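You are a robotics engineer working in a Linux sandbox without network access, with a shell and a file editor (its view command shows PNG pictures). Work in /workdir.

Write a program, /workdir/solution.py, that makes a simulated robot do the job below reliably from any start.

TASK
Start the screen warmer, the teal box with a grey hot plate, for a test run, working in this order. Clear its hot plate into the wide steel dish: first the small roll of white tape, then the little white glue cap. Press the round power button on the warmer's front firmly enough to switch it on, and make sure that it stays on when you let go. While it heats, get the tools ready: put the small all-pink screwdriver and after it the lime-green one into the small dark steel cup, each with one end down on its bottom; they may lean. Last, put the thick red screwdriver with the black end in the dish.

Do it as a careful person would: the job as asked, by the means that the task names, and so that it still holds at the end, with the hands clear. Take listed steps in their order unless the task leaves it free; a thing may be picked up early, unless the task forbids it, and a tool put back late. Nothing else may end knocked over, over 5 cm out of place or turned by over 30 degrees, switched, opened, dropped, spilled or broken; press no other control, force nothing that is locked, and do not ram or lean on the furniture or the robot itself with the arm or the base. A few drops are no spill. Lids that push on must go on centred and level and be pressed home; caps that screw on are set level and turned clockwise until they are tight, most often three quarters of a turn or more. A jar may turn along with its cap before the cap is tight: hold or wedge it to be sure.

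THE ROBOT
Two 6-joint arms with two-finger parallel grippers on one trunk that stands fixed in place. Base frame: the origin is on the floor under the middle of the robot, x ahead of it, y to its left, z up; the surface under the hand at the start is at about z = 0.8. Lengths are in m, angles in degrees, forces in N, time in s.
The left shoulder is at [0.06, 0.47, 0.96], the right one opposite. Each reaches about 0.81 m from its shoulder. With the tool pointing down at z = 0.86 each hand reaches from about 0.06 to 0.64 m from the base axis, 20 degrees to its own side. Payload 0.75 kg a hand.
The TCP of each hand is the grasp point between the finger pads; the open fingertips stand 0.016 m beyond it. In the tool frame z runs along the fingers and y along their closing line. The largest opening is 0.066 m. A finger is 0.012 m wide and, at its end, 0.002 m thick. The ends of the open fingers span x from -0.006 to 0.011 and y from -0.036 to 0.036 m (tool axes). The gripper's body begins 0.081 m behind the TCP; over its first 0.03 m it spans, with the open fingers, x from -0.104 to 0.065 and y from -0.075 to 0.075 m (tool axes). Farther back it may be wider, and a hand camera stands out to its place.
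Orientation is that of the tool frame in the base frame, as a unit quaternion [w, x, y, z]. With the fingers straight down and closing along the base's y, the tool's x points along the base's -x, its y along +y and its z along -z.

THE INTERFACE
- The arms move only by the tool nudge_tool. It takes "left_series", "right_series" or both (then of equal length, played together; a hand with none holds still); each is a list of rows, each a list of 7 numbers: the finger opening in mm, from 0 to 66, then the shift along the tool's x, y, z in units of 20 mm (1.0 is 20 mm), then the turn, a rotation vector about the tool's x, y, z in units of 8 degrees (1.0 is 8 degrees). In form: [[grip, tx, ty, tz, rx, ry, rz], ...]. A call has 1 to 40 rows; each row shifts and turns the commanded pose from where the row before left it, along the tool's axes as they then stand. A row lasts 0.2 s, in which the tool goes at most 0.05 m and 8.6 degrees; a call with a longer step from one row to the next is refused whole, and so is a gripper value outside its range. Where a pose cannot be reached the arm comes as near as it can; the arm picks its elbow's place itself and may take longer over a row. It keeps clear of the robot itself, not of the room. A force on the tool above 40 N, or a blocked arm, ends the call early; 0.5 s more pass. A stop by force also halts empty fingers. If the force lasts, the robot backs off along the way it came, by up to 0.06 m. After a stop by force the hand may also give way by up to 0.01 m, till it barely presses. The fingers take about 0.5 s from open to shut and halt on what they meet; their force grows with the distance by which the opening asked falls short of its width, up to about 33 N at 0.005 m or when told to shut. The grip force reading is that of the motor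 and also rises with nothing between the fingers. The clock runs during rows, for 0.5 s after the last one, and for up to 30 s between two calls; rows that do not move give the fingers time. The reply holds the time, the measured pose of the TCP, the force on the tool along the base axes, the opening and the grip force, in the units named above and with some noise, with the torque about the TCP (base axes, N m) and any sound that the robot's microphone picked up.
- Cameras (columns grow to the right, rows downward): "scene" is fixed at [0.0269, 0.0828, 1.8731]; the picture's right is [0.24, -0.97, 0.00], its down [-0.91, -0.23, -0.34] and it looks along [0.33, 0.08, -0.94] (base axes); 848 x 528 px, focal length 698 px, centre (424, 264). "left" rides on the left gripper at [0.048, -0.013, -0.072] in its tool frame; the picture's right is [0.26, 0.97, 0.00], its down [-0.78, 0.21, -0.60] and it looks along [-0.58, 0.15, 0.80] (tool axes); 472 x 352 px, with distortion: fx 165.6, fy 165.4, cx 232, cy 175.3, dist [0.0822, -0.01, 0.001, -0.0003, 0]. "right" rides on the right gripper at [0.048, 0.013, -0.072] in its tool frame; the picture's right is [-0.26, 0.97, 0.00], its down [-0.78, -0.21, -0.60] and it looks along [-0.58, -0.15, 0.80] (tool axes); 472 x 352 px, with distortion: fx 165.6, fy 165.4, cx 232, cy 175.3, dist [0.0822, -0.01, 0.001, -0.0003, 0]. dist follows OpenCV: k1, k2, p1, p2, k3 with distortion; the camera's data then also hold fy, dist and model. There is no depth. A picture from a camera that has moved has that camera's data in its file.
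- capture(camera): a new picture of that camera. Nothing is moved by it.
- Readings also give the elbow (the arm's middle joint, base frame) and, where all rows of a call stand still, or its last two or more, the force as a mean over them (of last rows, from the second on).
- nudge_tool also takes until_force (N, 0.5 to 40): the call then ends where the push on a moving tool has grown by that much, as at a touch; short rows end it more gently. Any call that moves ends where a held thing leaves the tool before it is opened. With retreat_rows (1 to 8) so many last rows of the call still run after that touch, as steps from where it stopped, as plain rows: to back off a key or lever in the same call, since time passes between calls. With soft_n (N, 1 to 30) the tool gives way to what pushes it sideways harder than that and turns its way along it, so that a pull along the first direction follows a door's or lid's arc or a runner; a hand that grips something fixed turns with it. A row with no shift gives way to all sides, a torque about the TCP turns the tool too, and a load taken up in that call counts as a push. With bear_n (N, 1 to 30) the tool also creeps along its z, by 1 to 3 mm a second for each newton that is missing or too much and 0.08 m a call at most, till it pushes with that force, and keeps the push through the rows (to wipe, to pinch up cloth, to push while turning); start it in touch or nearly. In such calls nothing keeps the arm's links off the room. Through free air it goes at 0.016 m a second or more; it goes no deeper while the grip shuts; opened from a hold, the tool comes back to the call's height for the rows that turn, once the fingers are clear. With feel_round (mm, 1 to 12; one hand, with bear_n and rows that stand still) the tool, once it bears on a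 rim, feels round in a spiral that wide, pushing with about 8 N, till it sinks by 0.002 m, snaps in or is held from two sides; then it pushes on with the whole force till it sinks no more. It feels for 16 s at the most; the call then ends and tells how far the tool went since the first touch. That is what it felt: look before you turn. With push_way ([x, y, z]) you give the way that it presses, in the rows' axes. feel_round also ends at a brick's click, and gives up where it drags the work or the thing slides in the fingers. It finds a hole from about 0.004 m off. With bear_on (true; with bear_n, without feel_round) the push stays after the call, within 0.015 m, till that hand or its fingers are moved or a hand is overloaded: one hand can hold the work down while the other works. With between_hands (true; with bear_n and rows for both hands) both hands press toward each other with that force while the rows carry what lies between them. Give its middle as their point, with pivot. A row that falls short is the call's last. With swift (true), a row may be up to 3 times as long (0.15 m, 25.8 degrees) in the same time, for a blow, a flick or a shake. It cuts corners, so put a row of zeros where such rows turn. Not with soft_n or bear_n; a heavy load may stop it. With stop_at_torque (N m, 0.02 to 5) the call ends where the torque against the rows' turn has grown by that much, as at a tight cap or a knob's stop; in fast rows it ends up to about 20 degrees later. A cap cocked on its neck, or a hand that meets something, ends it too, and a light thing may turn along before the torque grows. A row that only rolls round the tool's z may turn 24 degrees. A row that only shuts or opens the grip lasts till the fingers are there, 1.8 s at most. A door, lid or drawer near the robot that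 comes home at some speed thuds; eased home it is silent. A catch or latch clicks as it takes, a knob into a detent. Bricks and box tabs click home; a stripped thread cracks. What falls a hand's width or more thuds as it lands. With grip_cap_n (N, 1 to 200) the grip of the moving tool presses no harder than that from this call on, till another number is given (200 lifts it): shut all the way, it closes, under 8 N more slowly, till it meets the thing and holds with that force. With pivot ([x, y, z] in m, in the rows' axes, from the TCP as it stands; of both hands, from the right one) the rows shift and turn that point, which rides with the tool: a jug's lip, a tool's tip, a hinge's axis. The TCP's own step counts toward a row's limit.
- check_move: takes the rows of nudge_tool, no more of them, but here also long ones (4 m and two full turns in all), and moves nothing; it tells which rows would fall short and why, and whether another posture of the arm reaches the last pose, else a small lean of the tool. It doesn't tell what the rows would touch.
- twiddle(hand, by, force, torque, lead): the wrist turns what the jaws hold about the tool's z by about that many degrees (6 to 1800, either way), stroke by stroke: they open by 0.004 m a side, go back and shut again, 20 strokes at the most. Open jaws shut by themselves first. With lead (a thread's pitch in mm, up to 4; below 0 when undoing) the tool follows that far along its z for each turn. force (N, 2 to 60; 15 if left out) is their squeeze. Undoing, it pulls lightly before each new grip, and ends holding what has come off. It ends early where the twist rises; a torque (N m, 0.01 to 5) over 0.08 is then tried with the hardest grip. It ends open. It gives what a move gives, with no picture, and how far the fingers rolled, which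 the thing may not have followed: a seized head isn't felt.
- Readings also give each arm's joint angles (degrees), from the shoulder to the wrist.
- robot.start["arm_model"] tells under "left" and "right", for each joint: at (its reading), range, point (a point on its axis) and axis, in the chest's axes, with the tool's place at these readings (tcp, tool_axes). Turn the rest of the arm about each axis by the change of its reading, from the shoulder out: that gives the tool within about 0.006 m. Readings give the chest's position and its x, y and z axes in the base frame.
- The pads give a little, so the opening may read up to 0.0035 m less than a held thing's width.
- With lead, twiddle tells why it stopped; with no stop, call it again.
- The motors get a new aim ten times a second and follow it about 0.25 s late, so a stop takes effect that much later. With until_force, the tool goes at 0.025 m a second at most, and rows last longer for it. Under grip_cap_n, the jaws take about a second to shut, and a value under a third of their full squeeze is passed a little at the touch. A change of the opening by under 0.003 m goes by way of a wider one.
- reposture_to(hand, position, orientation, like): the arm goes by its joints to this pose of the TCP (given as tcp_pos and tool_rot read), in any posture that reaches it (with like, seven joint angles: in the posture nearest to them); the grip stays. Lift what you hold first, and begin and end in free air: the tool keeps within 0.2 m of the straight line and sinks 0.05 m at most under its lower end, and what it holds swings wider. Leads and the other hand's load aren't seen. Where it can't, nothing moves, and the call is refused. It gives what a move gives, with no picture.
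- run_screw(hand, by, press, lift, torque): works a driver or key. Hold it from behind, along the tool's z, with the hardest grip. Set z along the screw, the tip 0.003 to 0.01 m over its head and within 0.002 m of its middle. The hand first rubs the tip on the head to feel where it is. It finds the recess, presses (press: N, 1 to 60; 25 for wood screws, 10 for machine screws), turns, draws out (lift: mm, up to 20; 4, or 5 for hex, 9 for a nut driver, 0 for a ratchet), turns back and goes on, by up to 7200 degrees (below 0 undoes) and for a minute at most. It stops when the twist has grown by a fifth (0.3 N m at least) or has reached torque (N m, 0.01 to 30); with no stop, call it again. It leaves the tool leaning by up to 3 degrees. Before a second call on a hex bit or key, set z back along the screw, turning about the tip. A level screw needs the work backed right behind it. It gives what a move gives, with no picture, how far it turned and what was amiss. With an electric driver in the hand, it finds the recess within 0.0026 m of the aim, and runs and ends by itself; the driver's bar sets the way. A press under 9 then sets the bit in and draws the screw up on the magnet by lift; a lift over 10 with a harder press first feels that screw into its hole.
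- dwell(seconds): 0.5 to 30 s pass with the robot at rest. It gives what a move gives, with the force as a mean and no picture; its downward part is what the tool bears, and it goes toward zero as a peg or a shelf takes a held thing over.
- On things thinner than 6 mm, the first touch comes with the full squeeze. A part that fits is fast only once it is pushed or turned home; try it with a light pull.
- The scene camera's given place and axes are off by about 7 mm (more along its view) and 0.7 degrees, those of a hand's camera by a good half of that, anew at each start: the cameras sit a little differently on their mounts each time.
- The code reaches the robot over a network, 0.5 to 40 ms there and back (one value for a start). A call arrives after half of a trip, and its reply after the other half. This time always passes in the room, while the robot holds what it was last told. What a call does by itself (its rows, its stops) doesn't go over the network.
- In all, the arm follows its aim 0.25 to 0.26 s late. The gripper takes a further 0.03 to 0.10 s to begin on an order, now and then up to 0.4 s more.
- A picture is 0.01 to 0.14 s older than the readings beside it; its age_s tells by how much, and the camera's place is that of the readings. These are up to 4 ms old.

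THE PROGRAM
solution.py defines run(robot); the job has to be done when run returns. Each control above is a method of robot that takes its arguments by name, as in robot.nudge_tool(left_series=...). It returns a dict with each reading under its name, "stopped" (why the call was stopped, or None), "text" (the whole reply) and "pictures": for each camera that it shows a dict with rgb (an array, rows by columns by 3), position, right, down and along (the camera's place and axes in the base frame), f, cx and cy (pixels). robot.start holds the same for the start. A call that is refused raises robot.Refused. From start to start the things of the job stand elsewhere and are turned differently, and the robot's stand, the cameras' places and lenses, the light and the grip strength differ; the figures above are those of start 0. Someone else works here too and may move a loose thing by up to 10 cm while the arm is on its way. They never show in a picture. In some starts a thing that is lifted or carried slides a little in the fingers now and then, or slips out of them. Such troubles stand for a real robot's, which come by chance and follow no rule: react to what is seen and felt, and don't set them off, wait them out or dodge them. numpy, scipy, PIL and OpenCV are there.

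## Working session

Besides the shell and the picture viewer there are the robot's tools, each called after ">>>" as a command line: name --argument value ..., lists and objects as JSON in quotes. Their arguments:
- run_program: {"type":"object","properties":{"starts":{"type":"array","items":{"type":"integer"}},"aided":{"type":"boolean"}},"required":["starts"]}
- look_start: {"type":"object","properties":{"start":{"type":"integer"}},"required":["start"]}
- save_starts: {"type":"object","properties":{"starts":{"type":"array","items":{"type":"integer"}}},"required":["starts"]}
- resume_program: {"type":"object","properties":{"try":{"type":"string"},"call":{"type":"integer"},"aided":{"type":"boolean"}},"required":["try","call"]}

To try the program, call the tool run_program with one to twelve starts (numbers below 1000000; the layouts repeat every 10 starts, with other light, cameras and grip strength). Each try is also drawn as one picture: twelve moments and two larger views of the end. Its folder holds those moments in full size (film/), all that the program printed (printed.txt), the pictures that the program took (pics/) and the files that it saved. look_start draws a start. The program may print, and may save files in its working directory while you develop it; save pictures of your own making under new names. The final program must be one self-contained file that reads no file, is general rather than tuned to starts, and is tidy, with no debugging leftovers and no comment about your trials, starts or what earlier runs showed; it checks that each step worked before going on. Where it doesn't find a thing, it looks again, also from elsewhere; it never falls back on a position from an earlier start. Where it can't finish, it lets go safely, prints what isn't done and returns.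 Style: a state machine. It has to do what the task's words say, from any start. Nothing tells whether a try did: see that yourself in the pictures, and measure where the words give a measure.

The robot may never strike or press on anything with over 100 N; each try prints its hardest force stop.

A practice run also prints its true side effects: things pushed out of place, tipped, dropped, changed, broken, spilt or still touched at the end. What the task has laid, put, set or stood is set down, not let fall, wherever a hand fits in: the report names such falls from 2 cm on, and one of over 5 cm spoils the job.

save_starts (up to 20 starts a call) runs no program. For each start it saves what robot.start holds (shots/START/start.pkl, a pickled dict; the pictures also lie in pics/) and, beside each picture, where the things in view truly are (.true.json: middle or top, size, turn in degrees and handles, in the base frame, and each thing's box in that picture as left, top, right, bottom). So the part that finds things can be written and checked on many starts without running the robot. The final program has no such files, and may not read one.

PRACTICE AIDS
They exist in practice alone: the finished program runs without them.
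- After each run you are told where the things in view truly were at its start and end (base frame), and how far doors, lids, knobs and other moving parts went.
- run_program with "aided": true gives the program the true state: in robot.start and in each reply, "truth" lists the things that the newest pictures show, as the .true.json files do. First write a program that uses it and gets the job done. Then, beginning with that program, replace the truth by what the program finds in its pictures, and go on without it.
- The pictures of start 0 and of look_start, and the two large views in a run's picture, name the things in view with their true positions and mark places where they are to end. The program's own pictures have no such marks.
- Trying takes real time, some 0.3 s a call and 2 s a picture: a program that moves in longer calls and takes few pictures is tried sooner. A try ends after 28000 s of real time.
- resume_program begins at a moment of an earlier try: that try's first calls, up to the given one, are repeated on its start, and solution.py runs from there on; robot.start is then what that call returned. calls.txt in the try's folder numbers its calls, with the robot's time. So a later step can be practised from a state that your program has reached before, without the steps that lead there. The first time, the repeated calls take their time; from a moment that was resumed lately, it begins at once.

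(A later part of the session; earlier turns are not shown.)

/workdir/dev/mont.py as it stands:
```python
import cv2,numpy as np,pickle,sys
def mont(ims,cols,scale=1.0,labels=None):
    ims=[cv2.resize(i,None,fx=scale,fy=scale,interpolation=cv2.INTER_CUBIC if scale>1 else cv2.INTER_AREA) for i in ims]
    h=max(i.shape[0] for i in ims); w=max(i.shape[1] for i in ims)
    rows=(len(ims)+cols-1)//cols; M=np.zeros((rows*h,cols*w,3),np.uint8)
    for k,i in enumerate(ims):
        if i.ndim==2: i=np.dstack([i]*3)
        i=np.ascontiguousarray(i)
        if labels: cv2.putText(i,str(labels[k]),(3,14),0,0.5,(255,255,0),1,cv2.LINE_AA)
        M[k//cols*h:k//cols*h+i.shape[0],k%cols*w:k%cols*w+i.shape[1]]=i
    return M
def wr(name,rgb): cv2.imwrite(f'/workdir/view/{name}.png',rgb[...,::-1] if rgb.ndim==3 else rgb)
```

```bash
cd /workdir && cat dev/src/08_plan.py
```

```text
# ---------------------------------------------------------------------------- planning

PAD_X = 3 * MM
CLUTTER = 15 * MM
HIGH_LEVEL = 0.22
HOVER = 55 * MM
GRASP_GAP = 14 * MM
RELEASE_GAP = 8 * MM
MOST_COST = 6.0


@dataclass
class Load:
    """A thing in the fingers, its pose in the tool frame, and the tool's as it was taken."""

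    shape: Solid
    pose: np.ndarray
    taken_at: np.ndarray
    setbacks: int = 0


def shortfall(room, wanted):
    """Zero with as much room as is wanted, one with none, and more beyond that."""
    return np.maximum(1 - room / wanted, 0) ** 2


def split(offsets, heading):
    """How far level offsets go along a heading, and how far to the left of it."""
    x, y = offsets[:, 0], offsets[:, 1]
    return x * np.cos(heading) + y * np.sin(heading), y * np.cos(heading) - x * np.sin(heading)


def backed(pose, distance):
    """The tool's pose after drawing back along the fingers."""
    return shifted(pose, -distance * pose[..., :3, 2])


@functools.lru_cache(maxsize=32)
def hand_skin(opening):
    """Points on the fingertips, on the rest of the fingers, and on the hand's body."""
    heights, widths, thickness = (np.array(c)[::-1] for c in zip(*FINGER_SECTIONS))
    z = FINGERTIP - np.array([0, 4, 8, 13, 18, 23, 28, 34, 41, 48, 55, 62, 72, 84]) * MM
    low, high, thick = (np.interp(z, heights, v) for v in (*widths.T, thickness))
    fingers = np.concatenate([
        np.column_stack([low + share * (high - low), sign * (opening / 2 + out * thick), z])
        for share, out in ((0, 0), (1, 0), (0, 1), (0.5, 1), (1, 1))
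        for sign in (-1, 1)
    ])
    body = np.concatenate([
        box_corners([np.linspace(a, b, int((b - a) / gap) + 2) for a, b in box])
        for box, gap in zip(HAND_BOXES, (0.03, 0.015, 0.04, 0.1))
    ])
    tips = fingers[:, 2] > FINGERTIP - 10 * MM
    return fingers[tips], fingers[~tips], body


def grip_width(shape, height):
    """The widest that the thing is between pads that are set at this height on its axis."""
    return 2 * np.max(shape.radius_at(np.add.outer(height, span(4 * MM, 2 * MM))), axis=-1)


class Planner:
    """Finds poses and paths for one arm among the things on the bench."""

    def __init__(self, arm, bench):
        self.arm = arm
        self.chain = arm.chain
        self.bench = bench

    def others(self, *shapes):
        return [shape for shape in self.bench.poses if shape not in shapes]

    def reaches(self, shape):
        return np.linalg.norm((self.bench.middle(shape) - self.chain.shoulder)[:2]) < 0.76

    def strain(self, poses):
        """The cost of poses near the arm's limits or its base, or that don't point down."""
        joints = self.chain.inverse(poses) - self.arm.offsets
        tilt = np.pi - lean_of(poses)
        cost = 2 * shortfall(self.chain.margin(joints) - 2 * DEG, 7 * DEG)
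        cost += 2 * shortfall(self.chain.bend(joints) - 27 * DEG, EASY_BEND - 27 * DEG)
        cost += shortfall(85 * DEG - tilt, 30 * DEG)
        bracket = carry(poses, np.mean(HAND_BOXES[2:3], axis=2))[..., 0, :] - self.chain.shoulder
        cost += 2 * shortfall(np.linalg.norm(bracket[..., :2], axis=-1) - 0.11, 0.02)
        return np.max(cost + 0.03 * (tilt**2 + 0.3 * joints[..., 3] ** 2), axis=-1)

    def room(self, poses, opening, without=None):
        """How much room the hand has at each pose; the fingertips may be near the ground."""
        bench, shapes = self.bench, self.others(without)
        tips, fingers, body = (carry(poses, skin) for skin in hand_skin(round(opening, 3)))
        return np.min([
            bench.distance(tips, self.others(without, WARMER)),
            bench.distance(fingers, shapes),
            bench.distance(body, shapes) - 4 * MM,
            body[..., 2].min(axis=-1) - bench.table - CLUTTER,
        ], axis=0)

    def crowding(self, poses, opening, without=None, wanted=9 * MM):
        return 2 * shortfall(self.room(poses, opening, without).min(axis=-1), wanted)

    def free_room(self, poses, opening):
        """How far the hand and its load are from the things and from the table's clutter."""
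        arm = self.arm
        skin = list(hand_skin(round(opening, 3)))
        if arm.load:
            skin.append(carry(arm.load.pose, arm.load.shape.skin))
        points = carry(poses, np.concatenate(skin))
        above = points[..., 2].min(axis=-1) - self.bench.table - CLUTTER
        return np.minimum(above, self.bench.distance(points, self.others()))

    @staticmethod
    def choose(rough, fine, bounds, start=None):
        """The values within the bounds at which both costs together are least, and that sum.

        The rough cost is cheap, and sifts many random trials before the fine one is taken.
        """
        low, high = np.transpose(bounds)

        def score(shares):
            values = low + np.clip(shares, 0, 1) * (high - low)
            outside = np.sum(np.abs(shares - np.clip(shares, 0, 1)), axis=1)
            return -(rough(values) + fine(values) + outside)

        shares = np.random.default_rng(0).random((500 * len(low) ** 2, len(low)))
        costs = in_batches(rough, low + shares * (high - low), 2000)
        shares = shares[np.argsort(costs)[: 100 * len(low)]]
        starts = list(shares[np.argsort(-in_batches(score, shares, 100))[: len(low)]])
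        if start is not None:
            starts.append((start - low) / np.maximum(high - low, 1e-9))
        for spread, rounds, kept in ((0.07, 1, 3), (0.03, 2, 1)):
            climbs = [maximise(score, s, spread, rounds * len(low), count=48) for s in starts]
            climbs.sort(key=lambda climb: -climb[1])
            starts = [shares for shares, _ in climbs[:kept]]
        shares, best = climbs[0]
        return low + np.clip(shares, 0, 1) * (high - low), -best

    def route(self, goal, high):
        """Sets of joint angles that lead up, across and down to the goal.

        A high route clears whatever may stand on the bench, a low one the known things.
        """
        ends = np.array([self.arm.pose, goal])
        first, last = self.arm.joints, self.chain.inverse(goal)
        bends = np.minimum(self.chain.bend(np.array([first, last])), EASY_BEND)
        lowest = ends[:, 2, 3].min()
        if high:
            lowest = self.bench.table + HIGH_LEVEL + FINGERTIP
        routes = []
        for height in lowest + np.array([0, 0.03, 0.06, 0.1, 0.15]):
            raised = shifted(ends, np.maximum(height - ends[:, 2:3, 3], 0) * UP)
            raised = self.chain.drawn_in(raised, bends)
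            limits = self.chain.limits + np.outer((1, 0.5, 3, 1, 3, 1), (6 * DEG, -6 * DEG))
            waypoints = np.array([*np.clip(self.chain.inverse(raised), *limits.T), last])
            poses = self.chain.forward(joint_path([first, *waypoints], 16))
            room = self.free_room(poses, self.arm.opening)
            # Close to either end, the route need not have more room than that end has.
            apart = np.linalg.norm(poses[:, None, :3, 3] - ends[:, :3, 3], axis=2)
            wanted = np.min(np.minimum(room[[0, -1]] - 3 * MM + 0.25 * apart, 0.035), axis=1)
            routes.append((min(np.min(room - wanted), 0), waypoints))
            if routes[-1][0] == 0:
                break
        spare, waypoints = max(routes, key=lambda route: route[0])
        if spare < -0.02:
            raise Setback(f"no clear way for the {self.arm.side} arm")
        return waypoints

    def viewpoint(self, target, distance, sight):
        """A pose from which the hand camera sees the target, about along this sight line."""
        camera = HAND_CAMERA - (0, 0.013 * self.arm.outward, 0)
        # The line of sight passes the fingertips, and stays beside what they hold.
        ahead = unit([-0.2, (-0.3 if self.arm.load else 0.12) * self.arm.outward, 1])

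        def poses(values):
            axes = tool_axes(values[:, 0], values[:, 1])
            offset = np.einsum("nij,nj->ni", axes, camera + values[:, 2:] * ahead)
            return make_pose(target - offset, axes)

        def rough(values):
            pose = poses(values)
            askew = np.sum((pose[:, :3, :3] @ ahead - sight) ** 2, axis=1)
            return self.strain(pose[:, None]) + 2 * askew + (values[:, 2] / distance - 1) ** 2

        def fine(values):
            opening = self.arm.opening if self.arm.load else FULL_OPENING
            way_down = np.stack([shifted(poses(values), h * UP) for h in (0, 0.04, 0.08)], axis=1)
            return 3 * shortfall(self.free_room(way_down, opening).min(axis=1), 0.035)

        bounds = [(-np.pi, np.pi), (-40 * DEG, 60 * DEG), (distance, distance + 0.15)]
        values, cost = self.choose(rough, fine, bounds)
        return poses(values[None])[0], cost

    def press(self, button):
        """A pose that has the shut fingertips on the button."""
        def poses(values):
            axes = tool_axes(heading_of(-button[:3, 2]) + values[:, 0], values[:, 1])
            pose = make_pose(button[:3, 3] - axes @ TIP, axes)
            return np.stack([shifted(pose, d * button[:3, 2]) for d in (0.0, 0.03)], axis=1)

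        values, cost = self.choose(
            lambda values: self.strain(poses(values)) + values[:, 0] ** 2,
            lambda values: self.crowding(poses(values), 0.0, wanted=12 * MM),
            np.array([(-30, 30), (35, 65)]) * DEG,
        )
        return poses(values[None])[0, 0], cost


class Transfer:
    """How an arm takes a thing and sets it into a vessel.

    A grasp is given by the pads' height on the thing's axis, the fingers' angle to that
    axis and their roll about it; with a flip the hand is turned half round. A placement
    is given by the place of the thing's lower end in the vessel, the heading and lean of
    its axis, and the hand's roll about it.
    """

    def __init__(self, planner, thing, vessel, flip):
        self.planner = planner
        self.bench = planner.bench
        self.thing = thing
        self.vessel = vessel
        self.flip = rotation(flip * np.pi * UP)
        self.grasp = self.placement = None
        self.upright = not thing.slender and lean_of(self.bench.poses[thing]) < 45 * DEG
        self.wanted_room = 4 * MM if vessel is CUP else 6 * MM

    def grasp_bounds(self):
        heights = self.thing.balance + np.array([-0.18, 0.18]) * self.thing.length
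        angles, rolls = ((0, 60), (-180, 180)) if self.upright else ((35, 145), (-40, 40))
        return np.array([heights, np.multiply(angles, DEG), np.multiply(rolls, DEG)])

    def placement_bounds(self):
        leans, rolls = ((0, 0), (0, 0)) if self.upright else ((90, 100), (-60, 60))
        if self.thing.slender:
            leans = (10, 50) if self.vessel is CUP else (92, 108)
        floor = (-self.vessel.floor_radius, self.vessel.floor_radius)
        return np.vstack([floor, floor, np.array([(-180, 180), leans, rolls]) * DEG])

    def opening(self, gap):
        return float(grip_width(self.thing, self.thing.balance)) + gap

    def grasp_poses(self, grasps):
        """Tool poses that reach as far round the thing as the ground under it allows."""
        thing, pose = self.thing, self.bench.poses[self.thing]
        height, angle, roll = grasps.T
        axes = pose[:3, :3] @ tool_axes(roll, angle) @ self.flip
        tool = make_pose(carry(pose, height[:, None] * UP) - axes @ (PAD_X, 0, FINGERTIP), axes)
        tips = carry(tool, hand_skin(round(self.opening(GRASP_GAP), 3))[0])
        lowest = carry(pose, thing.skin)[:, 2].min() + (1.2 if thing is CAP else 2.5) * MM
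        spare = tips[..., 2].min(axis=1) - lowest
        depth = np.minimum(spare / np.maximum(-axes[:, 2, 2], 0.3), min(thing.radius, 9 * MM))
        return backed(tool, -depth[:, None]), depth

    def grasp_pose(self):
        return self.grasp_poses(self.grasp[None])[0][0]

    def held(self, tools, grasps):
        """The thing's poses in the tool frame, rolled so that their y axes lie along the tool's."""
        pose = self.bench.poses[self.thing] @ make_pose(np.zeros(3), rotation(grasps[:, 2:] * UP))
        return np.linalg.inv(tools) @ pose

    def placed(self, placements):
        """The thing's poses from where it is set down up to where it enters the vessel."""
        vessel, (heading, lean, roll) = self.vessel, placements[:, 2:].T
        floor = vessel.floor + 2 * MM
        offset = np.column_stack([placements[:, :2], np.full(len(placements), floor)])
        pose = resting(self.thing, self.bench.middle(vessel) + offset, heading, lean)
        pose = pose @ make_pose(np.zeros(3), rotation(roll[:, None] * UP))
        entry = (vessel.length / 2 - vessel.floor + 25 * MM) * UP
        if vessel is CUP:
            entry = entry - split(offset, heading)[0][:, None] * level(heading)
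        return np.stack([shifted(pose, s * entry) for s in (0, 0.25, 0.6, 1)], axis=1)

    def place_stops(self, placements, held):
        """The tool's poses from where it lets go up to the vessel's mouth, then two on its way out.

        The fingers leave the cup along their own line, lest they lift what stands in it.
        """
        tools = self.placed(placements) @ np.linalg.inv(held)[..., None, :, :]
        way_out = unit(UP * (1.0 if self.vessel is DISH else 0.15) - tools[:, :1, :3, 2])
        return np.hstack([tools, *(shifted(tools[:, :1], d * way_out) for d in (0.025, 0.05))])

    def stops(self, held):
        return self.place_stops(self.placement[None], held)[0]

    def wall_room(self, points):
        return self.vessel.room_inside(self.bench.local(self.vessel, points)).min(axis=-1)

    def rough_placing(self, placements, held):
        thing, vessel = self.thing, self.vessel
        pose, dish = self.placed(placements)[:, 0], self.bench.middle(DISH)
        cost = shortfall(self.wall_room(carry(pose, thing.spine)), self.wanted_room)
        cost += self.planner.strain(self.place_stops(placements, held)[:, [0, 3]])
        cost += 0.3 * placements[:, 4] ** 2
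        if not thing.slender:
            # Small things go side by side in the near half, and leave the middle to a long one.
            nearer, aside = split(placements[:, :2], heading_of(self.planner.chain.shoulder - dish))
            return cost + 3 * (shortfall(nearer, 0.026) + shortfall(np.abs(aside), 0.026))
        if vessel is CUP:
            # A top-heavy thing tips out unless its tip is far from the rim that it leans on.
            ahead, aside = split(placements[:, :2], placements[:, 2])
            to_rim = np.sqrt(np.maximum(vessel.radius**2 - aside**2, 0)) - ahead
            cost += 2 * shortfall(to_rim - 1.05 * vessel.radius, 0.5 * vessel.radius)
            # Two of them lean opposite ways, and neither should bar the way to the dish.
            cost += 0.4 * np.cos(placements[:, 2] - heading_of(dish - pose[:, :3, 3])) ** 2
        else:
            cost += np.sum((pose[:, :2, 3] - dish[:2]) ** 2, axis=1) / 0.04**2
        # The lower the thing's weight is let go of, the less it has left to fall.
        rise = (pose[:, 2, 3] + thing.balance * pose[:, 2, 2]) - self.bench.middle(vessel)[2]
        return cost + 30 * (rise - vessel.floor - (0.05 if vessel is CUP else 0.02))

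    def fine_placing(self, placements, held):
        bench, thing, vessel = self.bench, self.thing, self.vessel
        skin = carry(self.placed(placements), thing.skin)
        cost = 2 * shortfall(self.wall_room(skin[:, :3]).min(axis=1), self.wanted_room)
        floor = bench.middle(vessel)[2] + vessel.floor
        if vessel is DISH:
            # Nothing may lie under it either, where it could come to rest on it.
            height = (skin[:, :1, :, 2:] - floor) * UP
            skin = np.hstack([skin, *(skin[:, :1] - s * height for s in (0.2, 0.4, 0.6, 0.8))])
        apart = bench.distance(skin, self.planner.others(thing, vessel)).min(axis=1)
        # In the cup it may brush the other screwdriver, which readily slides aside.
        cost += 1.5 * shortfall(apart + 4 * MM * (vessel is CUP), 6 * MM)
        stops, opening = self.place_stops(placements, held), self.opening(RELEASE_GAP)
        cost += self.planner.crowding(stops, opening, thing)
        tips, fingers = (carry(stops[:, 0], skin) for skin in hand_skin(round(opening, 3))[:2])
        cost += 4 * shortfall(self.wall_room(fingers), 4 * MM)
        return cost + 2 * shortfall(tips[..., 2].min(axis=1) - floor + 2.7 * MM, 3 * MM)

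    def plan(self):
        """Chooses the grasp and the placement together; gives their cost."""
        thing, planner = self.thing, self.planner

        def rough(values):
            tools, depth = self.grasp_poses(values[:, :3])
            cost = planner.strain(np.stack([tools, backed(tools, HOVER)], axis=1))
            cost += 2 * shortfall(depth, min(thing.radius, 7 * MM)) + 3 * tools[:, 2, 1] ** 2
            cost += 3 * ((values[:, 0] - thing.balance) / thing.length) ** 2
            # The hand camera should see a long thing from the side.
            end_on = tools[:, :3, :3] @ unit(TIP - HAND_CAMERA) @ self.bench.poses[thing][:3, 2]
            cost += 0.4 * thing.slender * end_on**4
            return cost + self.rough_placing(values[:, 3:], self.held(tools, values[:, :3]))

        def fine(values):
            tools = self.grasp_poses(values[:, :3])[0]
            stops = np.stack([backed(tools, s * HOVER) for s in (0, 0.4, 1)], axis=1)
            cost = planner.crowding(stops, self.opening(GRASP_GAP), thing)
            return cost + self.fine_placing(values[:, 3:], self.held(tools, values[:, :3]))

        bounds = np.vstack([self.grasp_bounds(), self.placement_bounds()])
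        values, cost = planner.choose(rough, fine, bounds)
        self.grasp, self.placement = values[:3], values[3:]
        return cost

    def placing_cost(self, held):
        placement = self.placement[None]
        return (self.rough_placing(placement, held) + self.fine_placing(placement, held))[0]

    def replan(self, held):
        """Chooses the placement anew for the thing as it sits in the hand; gives its cost."""
        self.placement, cost = self.planner.choose(
            lambda values: self.rough_placing(values, held),
            lambda values: self.fine_placing(values, held),
            self.placement_bounds(), start=self.placement,
        )
        return cost
```

```bash
cd /workdir && cat dev/src/06_shapes.py; cat dev/replay.py dev/lib.py
```

```text
# ------------------------------------------------------------------------------ shapes

# Ranges of hue (degrees), saturation and value.
COLOURS = {
    "lime": ((58, 105), (0.3, 2), (0.15, 2)),
    "orange": ((0, 28), (0.62, 2), (0.2, 2)),
    "red": ((-15, 18), (0.52, 2), (0.15, 2)),
    "pink": ((-32, 8), (0.2, 0.62), (0.3, 2)),
    "teal": ((172, 215), (0.3, 2), (0.08, 0.55)),
    "white": ((-360, 360), (-1, 0.22), (0.42, 2)),
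    "black": ((-360, 360), (-1, 0.4), (-1, 0.3)),
}


def circle(radius, spacing):
    """Evenly spread outward directions for points on a circle."""
    count = int(np.clip(2 * np.pi * radius / spacing, 8, 64))
    return level(np.arange(count) * 2 * np.pi / count)


def along(start, end, spacing):
    """The middles of equal pieces of a stretch."""
    count = max(int(round(abs(end - start) / spacing)), 1)
    return start + (np.arange(count) + 0.5) * (end - start) / count


def box_distance(excess):
    """Signed distance from a box, given by how far a point lies beyond each pair of faces."""
    return np.linalg.norm(np.maximum(excess, 0), axis=-1) + np.minimum(excess.max(axis=-1), 0)


class Shape:
    """How a thing looks: marks where pictures of it show an edge or a colour.

    A mark holds a point, a direction or weight, and the normals of the two faces of which
    one has to be turned to the camera. The origin is the thing's middle. The x axis of a
    round thing is turned to each camera, so that its outline stays at the same marks.
    """

    round = True
    slender = False
    colour = None
    probe = np.zeros(3)

    def __init__(self, name, least_merit, radius, length):
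        self.name = name
        self.least_merit = least_merit
        self.radius = radius
        self.length = length
        self.size = max(radius, length / 2)
        self.marks = {}
        ring = radius * circle(radius, 30 * MM)
        self.hull = np.concatenate([ring - length / 2 * UP, ring + length / 2 * UP])

    def depth_below(self, lean):
        return self.length / 2

    def mark(self, cue, points, values, normal, other_normal=None):
        columns = (points, values, normal, normal if other_normal is None else other_normal)
        marks = np.stack(np.broadcast_arrays(*columns), axis=-2).reshape(-1, 4, 3)
        self.marks[cue] = np.concatenate([self.marks.get(cue, marks[:0]), marks])

    def mark_ring(self, height, radius, outward, facing):
        """A circular edge between a wall that faces out (1) or in (-1) and an end face."""
        out = circle(radius, 3 * MM)
        points = radius * out + height * UP
        self.mark("edge", points, np.cross(UP, out), outward * out, facing * UP)


class Solid(Shape):
    """A solid of revolution, from its sections: (length in mm, radius in mm, colour)."""

    def __init__(self, name, least_merit, colour, sections):
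        lengths, radii, colours = zip(*sections)
        super().__init__(name, least_merit, max(radii) * MM, sum(lengths) * MM)
        self.colour = colour
        self.slender = self.length > 6 * self.radius
        self.radii = np.array(radii) * MM
        self.ends = np.cumsum((0,) + lengths) * MM - self.length / 2
        middles = (self.ends[:-1] + self.ends[1:]) / 2
        self.balance = np.average(middles, weights=self.radii**2 * lengths)
        leans = 90 * DEG + span(15 * DEG, 0.25 * DEG)
        self.lying = leans[np.argmin(self.depth_below(leans) + self.balance * np.cos(leans))]
        self.spine = np.linspace(-0.5, 0.5, 12)[:, None] * self.length * UP
        front, side = np.eye(3)[:2]
        for start, end, radius, tint in zip(self.ends, self.ends[1:], self.radii, colours):
            if radius > 2 * MM:
                outline = along(start, end, 3 * MM)[:, None, None] * UP
                self.mark("edge", outline + [radius * side, -radius * side], UP, front)
            if tint:
                middle = along(start, end, 4 * MM)[:, None, None] * UP
                inside = radius * level(np.array([-40, 0, 40]) * DEG)
                neutral = tint in ("white", "black")
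                self.mark(tint, middle + inside, 2.0 if neutral else 1.0, front)
                if not neutral:
                    beside = (radius + 4 * MM) * side
                    self.mark(tint, middle + [beside, -beside], -1.5, front)
        around = np.r_[0, self.radii, 0]
        for height, below, above in zip(self.ends, around, around[1:]):
            if abs(below - above) > 1.6 * MM:
                self.mark_ring(height, max(below, above), 1, np.sign(below - above))
        self.skin = np.concatenate([
            radius * circle(radius, 7 * MM) + height * UP
            for start, end, radius in zip(self.ends, self.ends[1:], self.radii)
            for height in np.linspace(start, end, int((end - start) / (8 * MM)) + 2)
        ])

    def radius_at(self, height):
        return self.radii[np.searchsorted(self.ends[1:-1], height)]

    def depth_below(self, lean):
        """How far the lowest point lies under the middle when the axis leans so."""
        lean = np.asarray(lean)[..., None]
        ends = np.maximum(-self.ends[:-1] * np.cos(lean), -self.ends[1:] * np.cos(lean))
        return np.max(ends + self.radii * np.abs(np.sin(lean)), axis=-1)

    def distance(self, points):
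        """How far points, given in the thing's own frame, are from it."""
        height = points[..., 2]
        across = np.hypot(points[..., 0], points[..., 1]) - self.radius_at(height)
        return box_distance(np.stack([across, np.abs(height) - self.length / 2], axis=-1))


class Roll(Solid):
    """A white roll, whose upper rim gleams."""

    def __init__(self, name, least_merit, height, radius, bore):
        super().__init__(name, least_merit, "white", [(height, radius, None)])
        rim, out = (radius + bore) / 2 * MM, circle(self.radius, 4 * MM)
        self.probe = rim * np.eye(3)[1]
        for end in (-1, 1):
            face = end * self.length / 2 * UP
            self.mark_ring(face[2], bore * MM, 0, end)
            self.mark("gleam", face + rim * out, 1.0, end * UP)
            self.mark("gleam", face + (rim - 5 * MM) * out, -0.5, end * UP)
            self.mark("gleam", face + (rim + 5 * MM) * out, -0.5, end * UP)


class Cap(Solid):
    """A white cone on a flange. The fingers take the flange, as the cone would shoot out."""

    def __init__(self, name, least_merit, height, flange, foot, top):
        sections = [(0.2 * height, flange, None)]
        sections += [(0.4 * height, radius, None) for radius in ((3 * foot + top) / 4, top)]
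        super().__init__(name, least_merit, "white", sections)
        self.balance = -0.25 * self.length
        self.marks = {}
        self.probe = self.length / 2 * UP
        front, side = np.eye(3)[:2]
        for way in (side, -side):
            low, high = foot * MM * way - self.probe + 3 * MM * UP, top * MM * way + self.probe
            outline = np.linspace(low, high, 9)[1:]
            self.mark("edge", outline, unit(high - low), front)
            self.mark("gleam", outline[1::3] + 3.5 * MM * way, -0.5, front)
        middle = np.linspace(-0.3, 0.4, 3)[:, None] * self.length * UP
        self.mark("gleam", middle + top * MM * front, 0.7, front)
        out = circle(top * MM, 1.5 * MM)
        self.mark("edge", top * MM * out + self.probe, np.cross(UP, out), out, UP)
        self.mark("gleam", 0.5 * top * MM * out + self.probe, 1.0, UP - 0.2 * front)
        self.mark("gleam", 2.5 * top * MM * out + self.probe, -1.5, UP - 0.2 * front)
        out = circle(self.radius, 3 * MM)
        ring = (flange - 0.6) * MM * out - self.probe
        self.mark("edge", ring, np.cross(UP, out), out, -UP)
        self.mark("edge", ring + 3 * MM * UP, np.cross(UP, out), out + 0.6 * UP)


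class Vessel(Shape):
    """A round, open vessel with a sloping wall; the measures are in mm.

    The leans, in degrees, are those at which a screwdriver may rest in it.
    """

    WALL = 1.5 * MM

    def __init__(self, name, least_merit, height, rim, floor_height, floor, leans):
        super().__init__(name, least_merit, rim * MM, height * MM)
        self.leans = np.array(leans) * DEG
        self.floor_radius = floor * MM
        self.floor = floor_height * MM - self.length / 2
        self.mark_ring(self.length / 2, self.radius, 0, 1)
        # The floor's edge shows only where the camera sees it over the near part of the rim.
        out = circle(self.floor_radius, 3 * MM)
        edge = self.floor_radius * out + self.floor * UP
        to_rim = np.sqrt(self.radius**2 - edge[:, 1:2] ** 2) - edge[:, :1]
        over_rim = to_rim * UP - (self.length / 2 - self.floor) * level(0.0)
        self.mark("edge", edge, np.cross(UP, out), over_rim)

    def near_wall(self, pose, camera):
        """Convex pieces of the part of the wall that hides the inside from the camera."""
        out = level(np.arange(25) * 15 * DEG)
        rim = carry(pose, self.radius * out + self.length / 2 * UP)
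        foot = carry(pose, self.floor_radius * out - self.length / 2 * UP)
        outside = np.cross(np.diff(rim, axis=0), (rim - foot)[1:])
        hiding = np.flatnonzero(np.sum(outside * (camera - rim[1:]), axis=1) > 0)
        return [np.vstack([rim[i : i + 2], foot[i : i + 2]]) for i in hiding]

    def distance(self, points):
        """How far points, given in the vessel's own frame, are from its wall."""
        outward = np.hypot(points[..., 0], points[..., 1]) - self.floor_radius
        upward = points[..., 2] - self.floor
        flare, rise = self.radius - self.WALL - self.floor_radius, self.length / 2 - self.floor
        share = np.clip((outward * flare + upward * rise) / (flare**2 + rise**2), -0.2, 1)
        return np.hypot(outward - share * flare, upward - share * rise) - self.WALL

    def room_inside(self, points):
        """Like distance, but negative for points that are outside and below the rim."""
        upward = (points[..., 2] - self.floor) / (self.length / 2 - self.floor)
        wall = self.floor_radius + upward * (self.radius - self.floor_radius)
        outside = (np.hypot(points[..., 0], points[..., 1]) > wall) & (upward < 1)
        return np.where(outside, -1, 1) * self.distance(points) - 2 * self.WALL * outside


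class Warmer(Shape):
    """A teal box under a grey plate. Its x axis points out of a long side."""

    round = False
    colour = "white"
    BODY = np.array([75, 110, 42]) * MM
    PLATE = np.array([70, 104, 42]) * MM
    probe = BODY * UP

    def __init__(self, name, least_merit):
        super().__init__(name, least_merit, np.hypot(*self.BODY[:2]), 2 * self.BODY[2])
        self.floor = self.BODY[2]
        self.hull = box_corners(np.outer(self.BODY, (-1, 1)))
        for out in level(np.arange(4) * np.pi / 2):
            side = np.cross(UP, out)
            reach = np.abs(side) @ self.PLATE - 8 * MM
            line = along(-reach, reach, 8 * MM)[:, None] * side
            edge = line + (out + UP) * self.PLATE
            self.mark("edge", edge, side, UP)
            self.mark("white", edge - 8 * MM * out, 1.0, UP)
            self.mark("white", edge + 5 * MM * out, -1.0, UP)
            for height in (-25 * MM, 25 * MM):
                self.mark("teal", line[::2] + out * self.BODY + height * UP, 1.0, out - 0.2 * UP)

    def distance(self, points):
        return box_distance(np.abs(points) - self.BODY)


class Button(Shape):
    """A black disc in a grey bezel on a teal wall.

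    Its z axis points out of the wall and its x axis down; the display lies to its left.
    """

    STANDOFF = 5 * MM
    DISPLAY = np.column_stack(grid(np.arange(-7, 4), np.arange(-73, -36), -5)) * MM

    def __init__(self, name, least_merit):
        super().__init__(name, least_merit, 8.5 * MM, 0.0)
        self.mark_ring(0.0, 6.5 * MM, 0, 1)
        self.mark_ring(-2 * MM, self.radius, 0, 1)
        out = circle(self.radius, 4 * MM)
        self.mark("teal", 14 * MM * out - 4 * MM * UP, 1.0, UP)
        self.mark("teal", 6 * MM * out, -1.0, UP)


WARMER = Warmer("screen warmer", 0.45)
BUTTON = Button("power button", 0.5)
DISH = Vessel("steel dish", 0.3, 42, 75.5, 14, 63, leans=(72, 80, 88, 92, 100, 108))
CUP = Vessel("steel cup", 0.29, 52, 32.5, 4, 24.5, leans=(15, 30, 45))
TAPE = Roll("tape roll", 0.35, height=14, radius=16.5, bore=14)
CAP = Cap("glue cap", 0.35, height=22, flange=6.3, foot=4.9, top=2.9)
# The screwdrivers' sections run from the tip to the rear end.
PINK = Solid("pink screwdriver", 0.38, "pink", [
    (9.5, 1, None), (9, 2.2, None), (13, 3.6, "pink"), (16, 6.2, "pink"), (20.5, 4.7, "pink"),
    (15.5, 6.2, "pink"), (18.5, 4.7, "pink"), (8.5, 8, "pink"),
])
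GREEN = Solid("lime-green screwdriver", 0.36, "lime", [
    (20, 1, None), (13.5, 4.5, None), (40.5, 6.7, "lime"), (34, 5.3, "lime"), (9.5, 10.3, "orange"),
])
RED = Solid("red screwdriver", 0.28, "red", [
    (18.5, 1.3, None), (13, 4.6, "white"), (7, 2.2, None), (6, 8.4, "white"), (20, 7.2, "red"),
    (60.5, 8.4, "red"), (4, 8.2, "white"), (9, 8.7, "black"),
])

exec(open('/workdir/dev/lib.py').read())
exec(open('/workdir/dev/pt.py').read())
SH={s.name:s for s in (WARMER,DISH,CUP,TAPE,CAP,PINK,GREEN,RED)}
def bench_at(d,vs,last_view):
    B=Bench(); B.first_view=vs[0]; B.table=0.8
    for name,pose,q,idx in d['stash']:
        if idx and max(idx)>last_view: break
        if name in SH and pose is not None and (q>=SH[name].least_merit or q==-1): B.poses[SH[name]]=pose
    return B
def report(T):
    P=T.planner; tools,depth=T.grasp_poses(T.grasp[None]); held=T.held(tools,T.grasp[None]); st=T.place_stops(T.placement[None],held)[0]
    def o(p): return f'tilt {180-lean_of(p)/DEG:.0f} zhead {heading_of(p[:3,2])/DEG:.0f} xhead {heading_of(-p[:3,0])/DEG:.0f} yslope {np.arcsin(p[2,1])/DEG:.0f} m {P.chain.margin(P.chain.inverse(p))/DEG:.0f} bend {P.chain.bend(P.chain.inverse(p))/DEG:.0f}'
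    print('   grasp s',round((T.grasp[0]+T.thing.length/2)*1e3),'ang',round(T.grasp[1]/DEG),'depth',(depth*1e3).round(1),o(tools[0]),'room',(P.room(tools,T.opening(GRASP_GAP),T.thing)*1e3).round())
    print('   place',(T.placement*[1e3,1e3,57.3,57.3,57.3]).round(),o(st[0]),'room',(P.room(st,T.opening(RELEASE_GAP),T.thing)*1e3).round(),'m',round((P.chain.margin(P.chain.inverse(st))/DEG).min()),end='')
    pl=T.placed(T.placement[None])[0,0]; sk=carry(pl,T.thing.skin)
    print('   wall',round(T.bench.distance(sk,[T.vessel])*1e3),'others',round(T.bench.distance(sk,P.others(T.thing,T.vessel))*1e3),'placing',T.placing_cost(held[0]).round(2))
    return pl
import glob,pickle,sys,json
sys.path.insert(0,'/workdir/dev')
from mont import mont,wr
for f in sorted(glob.glob('/workdir/dev/src/*.py')): exec(compile(open(f).read(),f,'exec'))
np.set_printoptions(suppress=True,precision=4,linewidth=200)
def dbg(*a): pass
dbg_match=dbg; _STASH=[]; _VIEWS=[]
def load(run):
    d=pickle.load(open(glob.glob(f'/workdir/runs/{run}*/log.pkl'.replace('/*/','/'))[0],'rb')); vs=[]
    for x in d['views']:
        v=View.__new__(View); v.__dict__.update(x['view']); h,w=v.rgb.shape[:2]
        v.clear=np.unpackbits(v.clear)[:h*w].reshape(h,w).astype(np.float32); v.readings=x['readings']; v.call=x['call']; v.cal=x['cal']; vs.append(v)
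    class Rb: start=d['start']
    rig=Rig(Rb); rig.calibration.values=vs[-1].cal.copy() if vs else 0
    for v in vs: v.pose=rig.calibration.camera_pose(v)
    return d,vs,rig
def shown(v,gamma=0.8):
    im=(255*(v.rgb/255.)**gamma).astype(np.uint8); e=cv2.morphologyEx((v.clear>0.5).astype(np.uint8),cv2.MORPH_GRADIENT,np.ones((2,2)))>0; im[e]=(255,0,255); return im
def dots(im,v,P,col=(0,255,0),s=1):
    for u in v.project(np.reshape(P,(-1,3))):
        if u[0]>-500: cv2.circle(im,(int(round((u[0]+.5)*s-.5)),int(round((u[1]+.5)*s-.5))),1,col,-1)
    return im
def plane(v,o,a,b,w,h,res,tick=10,gamma=0.7):
    u,t=np.meshgrid(np.arange(-w/2,w/2,res),np.arange(-h/2,h/2,res)); P=np.array(o)+u[...,None]*np.array(a)+t[...,None]*np.array(b)
    uv=v.project(P).astype(np.float32); im=cv2.remap(v.rgb,uv[...,0],uv[...,1],cv2.INTER_CUBIC)
    im=(255*(im/255.)**gamma).astype(np.uint8)
    if tick:
      for i in range(-20,21):
        for j in range(-20,21):
            cv2.circle(im,(int(round((w/2+i*tick/1000)/res)),int(round((h/2+j*tick/1000)/res))),2 if i==0 or j==0 else 1,(0,255,255) if i and j else (255,255,0),-1)
    return im
def handpose(rig,v,side):
    rig.readings=v.readings; return rig.arms[side].pose
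```

```bash
cd /workdir && cat dev/src/05_arm.py dev/src/03_view.py; cat dev/rec.py dev/sub.py
```

```text
# -------------------------------------------------------------------------------- arms


def joint_path(waypoints, count):
    """Joint angles along straight lines between the waypoints, so many to each line."""
    lines = [np.linspace(a, b, count + 1)[1:] for a, b in zip(waypoints, waypoints[1:])]
    return np.vstack([waypoints[0], *lines])


class Rig:
    """The robot as a whole: its newest readings, its calibration, arms and cameras."""

    def __init__(self, robot):
        self.robot = robot
        self.readings = robot.start
        start = robot.start
        chest = make_pose(start["chest position"], np.transpose(start["chest axes"]))
        chains = {side: Chain(start["arm_model"][side], chest) for side in SIDES}
        self.calibration = Calibration(chains)
        self.arms = {side: Arm(self, side, chains[side]) for side in SIDES}

    def pause(self, seconds):
        self.readings = self.robot.dwell(seconds=seconds)

    def look(self, camera):
        """A new view in which the robot's own parts are masked."""
        view = View(camera, self.robot.capture(camera=camera)["pictures"][camera])
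        if camera in SIDES:
            view.joints = self.arms[camera].read_joints()
        view.pose = self.calibration.camera_pose(view)
        for side, arm in self.arms.items():
            if camera in (side, "scene"):
                for corners in arm.pieces(whole=camera == "scene"):
                    view.hide(corners, margin=3)
        return view


class Arm:
    """One arm. Poses and joint angles are true ones, unless their name says "read".

    Friction lets each joint trail its command within some play; the shoulder's grows with
    the lever that the arm's weight has. The lag is how far each is reckoned to trail now.
    """

    PLAY = np.array([0.08, 0.3, 0.37, 0.07, 0.15, 0.17]) * DEG
    PLAY_PER_LEVER = np.array([0, 3.0, 0, 0, 0, 0]) * DEG

    def __init__(self, rig, side, chain):
        self.rig = rig
        self.side = side
        self.chain = chain
        self.outward = 1 if side == "left" else -1
        self.grip = FULL_OPENING
        self.load = None
        self.aim = self.read_pose()
        self.lag = np.zeros(6)

    def reading(self, name):
        return np.array(self.rig.readings[f"{self.side}_{name}"], float)

    def read_joints(self):
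        return self.chain.angles(self.reading("joint angles"))

    def read_pose(self):
        axes = Rotation.from_quat(np.roll(self.reading("tool_rot"), -1)).as_matrix()
        return make_pose(self.reading("tcp_pos"), axes)

    @property
    def offsets(self):
        return self.rig.calibration.offsets(self.side)

    @property
    def joints(self):
        return self.read_joints() + self.offsets

    @property
    def pose(self):
        return self.rig.calibration.correction(self.side, self.read_joints()) @ self.read_pose()

    @property
    def opening(self):
        return float(self.reading("opening"))

    def holds(self):
        return self.opening > 2.5 * MM

    def station(self, swing, radius, height, turn, tilt):
        """A pose given about the shoulder, with its angles in degrees.

        Swing and turn count toward the arm's own side, the height from the table.
        """
        azimuth = swing * self.outward * DEG
        position = self.chain.shoulder + radius * level(azimuth)
        position[2] = NOMINAL_TABLE_Z + height
        return make_pose(position, tool_axes(azimuth + turn * self.outward * DEG, tilt * DEG))

    def pieces(self, whole):
        """Convex bodies that cover the fingers or the whole arm."""
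        hand = finger_pieces(self.opening) + [box_corners(box) for box in HAND_BOXES if whole]
        pieces = [carry(self.pose, corners) for corners in hand]
        if whole:
            joints = self.chain.frames(self.joints)[2][[1, 2, 4]]
            cube = box_corners([(-0.04, 0.04)] * 3)
            pieces += [np.vstack([a + cube, b + cube]) for a, b in zip(joints, joints[1:])]
        return pieces

    def play(self, joints):
        """The least and the most by which the joints can trail their commands while at rest."""
        lever = np.linalg.norm(self.chain.reach(self.chain.forward(joints))[:2])
        return -self.PLAY - lever * self.PLAY_PER_LEVER, self.PLAY

    def send(self, aims, **options):
        """Leads the commanded pose through these poses, one row each."""
        for first in range(0, len(aims), 40):
            poses = np.array([self.aim, *aims[first : first + 40]])
            steps = np.linalg.inv(poses[:-1]) @ poses[1:]
            grips = np.full(len(steps), self.grip / MM)
            turns = rotation_vector(steps[:, :3, :3]) / (8 * DEG)
            rows = np.column_stack([grips, steps[:, :3, 3] / 0.02, turns]).tolist()
            reply = self.rig.robot.nudge_tool(**{f"{self.side}_series": rows}, **options)
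            self.rig.readings = reply
            if reply["stopped"] or "out of reach" in reply["text"]:
                self.aim, self.lag = self.read_pose(), np.zeros(6)
                raise Setback(f"the {self.side} arm {reply['stopped'] or 'fell short of its aim'}")
            self.aim = poses[-1]

    def fold(self):
        """Brings an elbow that is about straight, or beyond, to the side that is planned for.

        With the wrist near its limit, only an elbow on that side gives the hand's pose.
        """
        joints = self.read_joints()
        if self.chain.bend(joints) < 6 * DEG:
            path = [self.chain.inverse(self.aim)]
            for bend in (0, 12 * DEG, 30 * DEG):
                joints[1:3] += np.array([-0.6, 1]) * (bend - self.chain.bend(joints))
                joints[4] = self.chain.limits[4, 1] - 2 * DEG
                path.append(joints.copy())
            self.send(list(self.chain.forward(joint_path(path, 4))))
            self.lag = np.zeros(6)
            dbg('folded', self.reading('joint angles'), joints / DEG)

    def lead(self, path, lags):
        """Moves the joints along the path, with commands that are ahead of it by the lags."""
        aim = self.chain.inverse(self.aim)
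        commands = aim + (path - self.chain.inverse(self.pose)) + (np.array(lags) - self.lag)
        aims = []
        for ends in zip([aim, *commands], commands):
            rows = self.rows_needed(difference(*self.chain.forward(np.array(ends))), 0.23)
            aims += list(self.chain.forward(joint_path(ends, int(rows) + 1)[1:]))
        self.send(aims + aims[-1:])
        self.lag = lags[-1]

    def follow(self, path):
        """Moves through these sets of joint angles, taking up a joint's play where it turns."""
        lags = [self.lag]
        for last, joints in zip([self.chain.inverse(self.pose), *path], path):
            lags.append(np.clip(lags[-1] + 20 * (joints - last), *self.play(joints)))
        self.lead(path, lags[1:])

    def set_grip(self, opening, **options):
        """Opens or shuts the fingers, with the joints eased so that they don't creep."""
        joints = self.chain.inverse(self.pose)
        self.lead(joints[None], [np.mean(self.play(joints), axis=0)])
        self.grip = float(np.clip(opening, 0, FULL_OPENING))
        self.send([self.aim] * 3, **options)

    @staticmethod
    def pace(rows):
        """The shares of a move at which its rows end, so that it starts and ends gently."""
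        count = max(int(np.ceil(rows)), 1)
        steps = np.r_[0.3, 0.65, np.ones(count - 1), 0.65, 0.3] if count > 2 else np.ones(count)
        return np.cumsum(steps) / steps.sum()

    @staticmethod
    def rows_needed(change, speed):
        distance, angle = np.linalg.norm(np.reshape(change, (2, 3)), axis=1)
        return max(distance / speed, angle / min(speed / 0.33, 40 * DEG)) / ROW_TIME

    def swing(self, waypoints, speed=0.2):
        """Moves through these sets of joint angles, turning all joints evenly between."""
        path = joint_path([self.chain.inverse(self.pose), *waypoints], 30)
        poses = self.chain.forward(path)
        rows = [self.rows_needed(difference(b, a), speed) for a, b in zip(poses, poses[1:])]
        rows = np.maximum(rows, np.abs(np.diff(path, axis=0))[:, :3].max(axis=1) / (5 * DEG))
        rows = np.cumsum([0.0, *rows])
        ends = self.pace(rows[-1]) * rows[-1]
        self.follow(np.transpose([np.interp(ends, rows, angles) for angles in path.T]))

    def slide(self, change, speed=0.05):
        """Shifts and turns the hand evenly, the TCP in a straight line."""
        shares = self.pace(self.rows_needed(change, speed))
        self.follow(self.chain.inverse(nudged(self.pose, shares[:, None] * change)))

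    def shift(self, way, speed=0.05):
        self.slide(np.r_[way, 0, 0, 0], speed)

    def rise(self, height):
        """Lifts the hand without stretching the arm any further."""
        pose, bend = self.pose, min(self.chain.bend(self.joints), EASY_BEND)
        self.slide(difference(self.chain.drawn_in(shifted(pose, height * UP), bend), pose))

    def steer(self, pose, speed=0.05, tries=3):
        """Moves straight to the pose and corrects what it misses; gives the distance left.

        The corrections are short, so the soft joints press only lightly on what is in the way.
        """
        for most in [np.inf] + [5 * MM] * (tries - 1):
            error = difference(pose, self.pose)
            distance, angle = np.linalg.norm(error.reshape(2, 3), axis=1)
            if distance < 2 * MM and angle < 1.2 * DEG:
                break
            self.slide(error * min(1, most / max(distance, MM)), speed)
            dbg('  step', difference(pose, self.pose)[:3] / MM, self.reading('force'))
        return np.linalg.norm(difference(pose, self.pose)[:3])

    def touch_down(self, pose):
        """Comes down to the pose, or eases off where it is held up; gives the height left."""
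        self.slide(difference(pose, self.pose), 0.02)
        height = self.pose[2, 3] - pose[2, 3]
        dbg('  touch', difference(pose, self.pose)[:3] / MM, self.reading('force'))
        if height > 1.5 * MM:
            joints = self.chain.inverse(shifted(self.pose, height * UP))
            self.lead(joints[None], [np.mean(self.play(joints), axis=0)])
            dbg('  eased', difference(pose, self.pose)[:3] / MM, self.reading('force'))
        return height


# ------------------------------------------------------------------------------- views


def finger_pieces(opening):
    """The corners of the convex pieces that make up both fingers, in the tool frame."""
    half = opening / 2
    return [
        np.array([
            (x, sign * y, z)
            for z, xs, thickness in sections
            for x in xs
            for y in (half, half + thickness)
        ])
        for sign in (-1, 1)
        for sections in zip(FINGER_SECTIONS, FINGER_SECTIONS[1:])
    ]


def box_corners(box):
    return np.column_stack(grid(*box))


def lookup(image, pixels):
    """The image's values at these pixel places, and zero outside the picture."""
    flat = pixels.astype(np.float32).reshape(-1, 2)
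    padded = np.pad(flat, ((0, 1024 - len(flat) % 1024), (0, 0))).reshape(-1, 1024, 2)
    values = cv2.remap(image, padded, None, cv2.INTER_LINEAR)
    values = values.reshape((-1,) + image.shape[2:])[: len(flat)]
    return values.reshape(pixels.shape[:-1] + image.shape[2:])


class View:
    """A picture with its lens, its camera's pose, and a mask of what the robot hides."""

    def __init__(self, camera, picture):
        self.camera = camera
        self.rgb = np.ascontiguousarray(picture["rgb"][..., :3])
        axes = np.column_stack([picture["right"], picture["down"], picture["along"]])
        self.read_pose = make_pose(picture["position"], Rotation.from_matrix(axes).as_matrix())
        self.pose = self.read_pose
        self.focal = np.array([picture["f"], picture.get("fy", picture["f"])])
        self.centre = np.array([picture["cx"], picture["cy"]])
        self.distortion = np.asarray(picture.get("dist", np.zeros(5)), float)
        self.joints = None
        self.clear = np.ones(self.rgb.shape[:2], np.float32)

    @property
    def position(self):
        return self.pose[:3, 3]

    def project(self, points):
        """Pixel places of points; those behind or far beside the camera get -1000."""
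        local = (points - self.position) @ self.pose[:3, :3]
        depth = np.maximum(local[..., 2], 1e-6)
        x, y = local[..., 0] / depth, local[..., 1] / depth
        k1, k2, p1, p2, _ = self.distortion
        r2 = x * x + y * y
        gain = 1 + r2 * (k1 + r2 * k2)
        u = x * gain + 2 * p1 * x * y + p2 * (r2 + 2 * x * x)
        v = y * gain + 2 * p2 * x * y + p1 * (r2 + 2 * y * y)
        pixels = np.stack([u, v], axis=-1) * self.focal + self.centre
        return np.where((r2 < 5)[..., None], pixels, -1000.0)

    def bearings(self, pixels):
        """Unit rays through pixels, in the camera's own axes."""
        ideal = (np.reshape(pixels, (-1, 1, 2)) - self.centre) / self.focal
        criteria = (cv2.TERM_CRITERIA_COUNT, 20, 0)
        flat = cv2.undistortPointsIter(ideal, np.eye(3), self.distortion, None, None, criteria)
        return unit(np.column_stack([flat.reshape(-1, 2), np.ones(len(flat))]))

    def pixel_size(self, points):
        """How long a stretch one pixel covers at these points."""
        return np.maximum((points - self.position) @ self.pose[:3, 2], 0.02) / self.focal[0]

    def sample(self, image, points):
        return lookup(image, self.project(points))

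    def hide(self, corners, margin=0):
        """Masks the convex body with these corners."""
        share = np.linspace(0, 0.5, 12)[:, None, None, None]
        pixels = self.project(corners[:, None] * share + corners[None] * (1 - share))
        pixels = pixels[pixels[..., 0] > -1000]
        if len(pixels):
            hull = cv2.convexHull(np.round(pixels).astype(np.int32))
            cv2.fillConvexPoly(self.clear, hull, 0)
            cv2.polylines(self.clear, [hull], True, 0, 2 * margin + 1)

    def without(self, bodies):
        """A copy of this view with more convex bodies masked."""
        view = copy.copy(self)
        view.clear = self.clear.copy()
        for corners in bodies:
            view.hide(corners, margin=1)
        return view


class Sheet:
    """A grid of points on a horizontal plane; its rows follow each other along x."""

    def __init__(self, low, high, height, step):
        self.origin = np.r_[low, height]
        self.shape = tuple(np.ceil((high - low) / step).astype(int))
        self.step = step

    def place(self, cells):
        """The points at (row, column) cells, which need not be whole numbers."""
        return self.origin + np.pad(cells, ((0, 0), (0, 1))) * self.step

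    def points(self, rows=slice(None)):
        cells = grid(np.arange(self.shape[0])[rows], np.arange(self.shape[1]))
        return self.place(np.column_stack(cells))




# ---- development only
import pickle as _pickle, time as _time, traceback as _tb, builtins as _bi
_DBG=open('dbg.txt','w'); _STASH=[]; _CLOCK=[0,0]
def dbg(*a):
    with np.printoptions(suppress=True,precision=4,linewidth=220): _bi.print(f'[{_CLOCK[0]} {_CLOCK[1]:.0f}s]',*a,file=_DBG,flush=True)
def dbg_match(shape,holder,matches,views):
    pose,q=max(matches,key=lambda m:m[1]); _STASH.append((shape.name,pose,q,[v.index for v in views]))
    dbg('match',shape.name,'on',holder and holder.name,round(q,2),None if pose is None else (pose[:3,3],pose[:3,2].round(2)),[v.index for v in views][-4:])
class _Rec:
    def __init__(s,r): s.r=r; s.start=r.start; s.Refused=r.Refused; s.calls=[]
    def __getattr__(s,n):
        def f(**k):
            out=getattr(s.r,n)(**k); _CLOCK[0]+=1; _CLOCK[1]=out.get('clock',_CLOCK[1])
            s.calls.append((n,k,{a:b for a,b in out.items() if a!='pictures'}))
            if out['stopped']: dbg('STOPPED',n,out['stopped'])
            extra=[l for l in out['text'].split('\n') if 'sound' in l or 'heard' in l or 'micro' in l]
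            if extra: dbg('SOUND',extra)
            return out
        return f
_VIEWS=[]
_look=Rig.look
def _look2(self,camera,*a,**k):
    v=_look(self,camera,*a,**k)
    _VIEWS.append(dict(call=_CLOCK[0],cam=camera,view=v,readings={a:b for a,b in self.readings.items() if a not in('pictures','text','arm_model')},cal=self.calibration.values.copy()))
    v.index=len(_VIEWS)-1
    return v
Rig.look=_look2
_run=run
def run(robot):
    r=_Rec(robot); t=_time.process_time()
    try: _run(r)
    except BaseException:
        dbg(_tb.format_exc()); raise
    finally:
        dbg('cpu',_time.process_time()-t)
        vs=[]
        for x in _VIEWS:
            d={k:v for k,v in x['view'].__dict__.items() if k in('camera','rgb','read_pose','pose','focal','centre','distortion','joints','index')}
            d['clear']=np.packbits(x['view'].clear>0.5); vs.append(dict(x,view=d))
        _pickle.dump(dict(start={k:v for k,v in robot.start.items() if k!='pictures'},calls=r.calls,views=vs,stash=_STASH),open('log.pkl','wb'))
def sub(f,a,b,n=1):
    import glob
    p=glob.glob('/workdir/dev/src/'+f+'*')[0]; s=open(p).read(); assert s.count(a)==n,(f,a,s.count(a)); open(p,'w').write(s.replace(a,b))
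```

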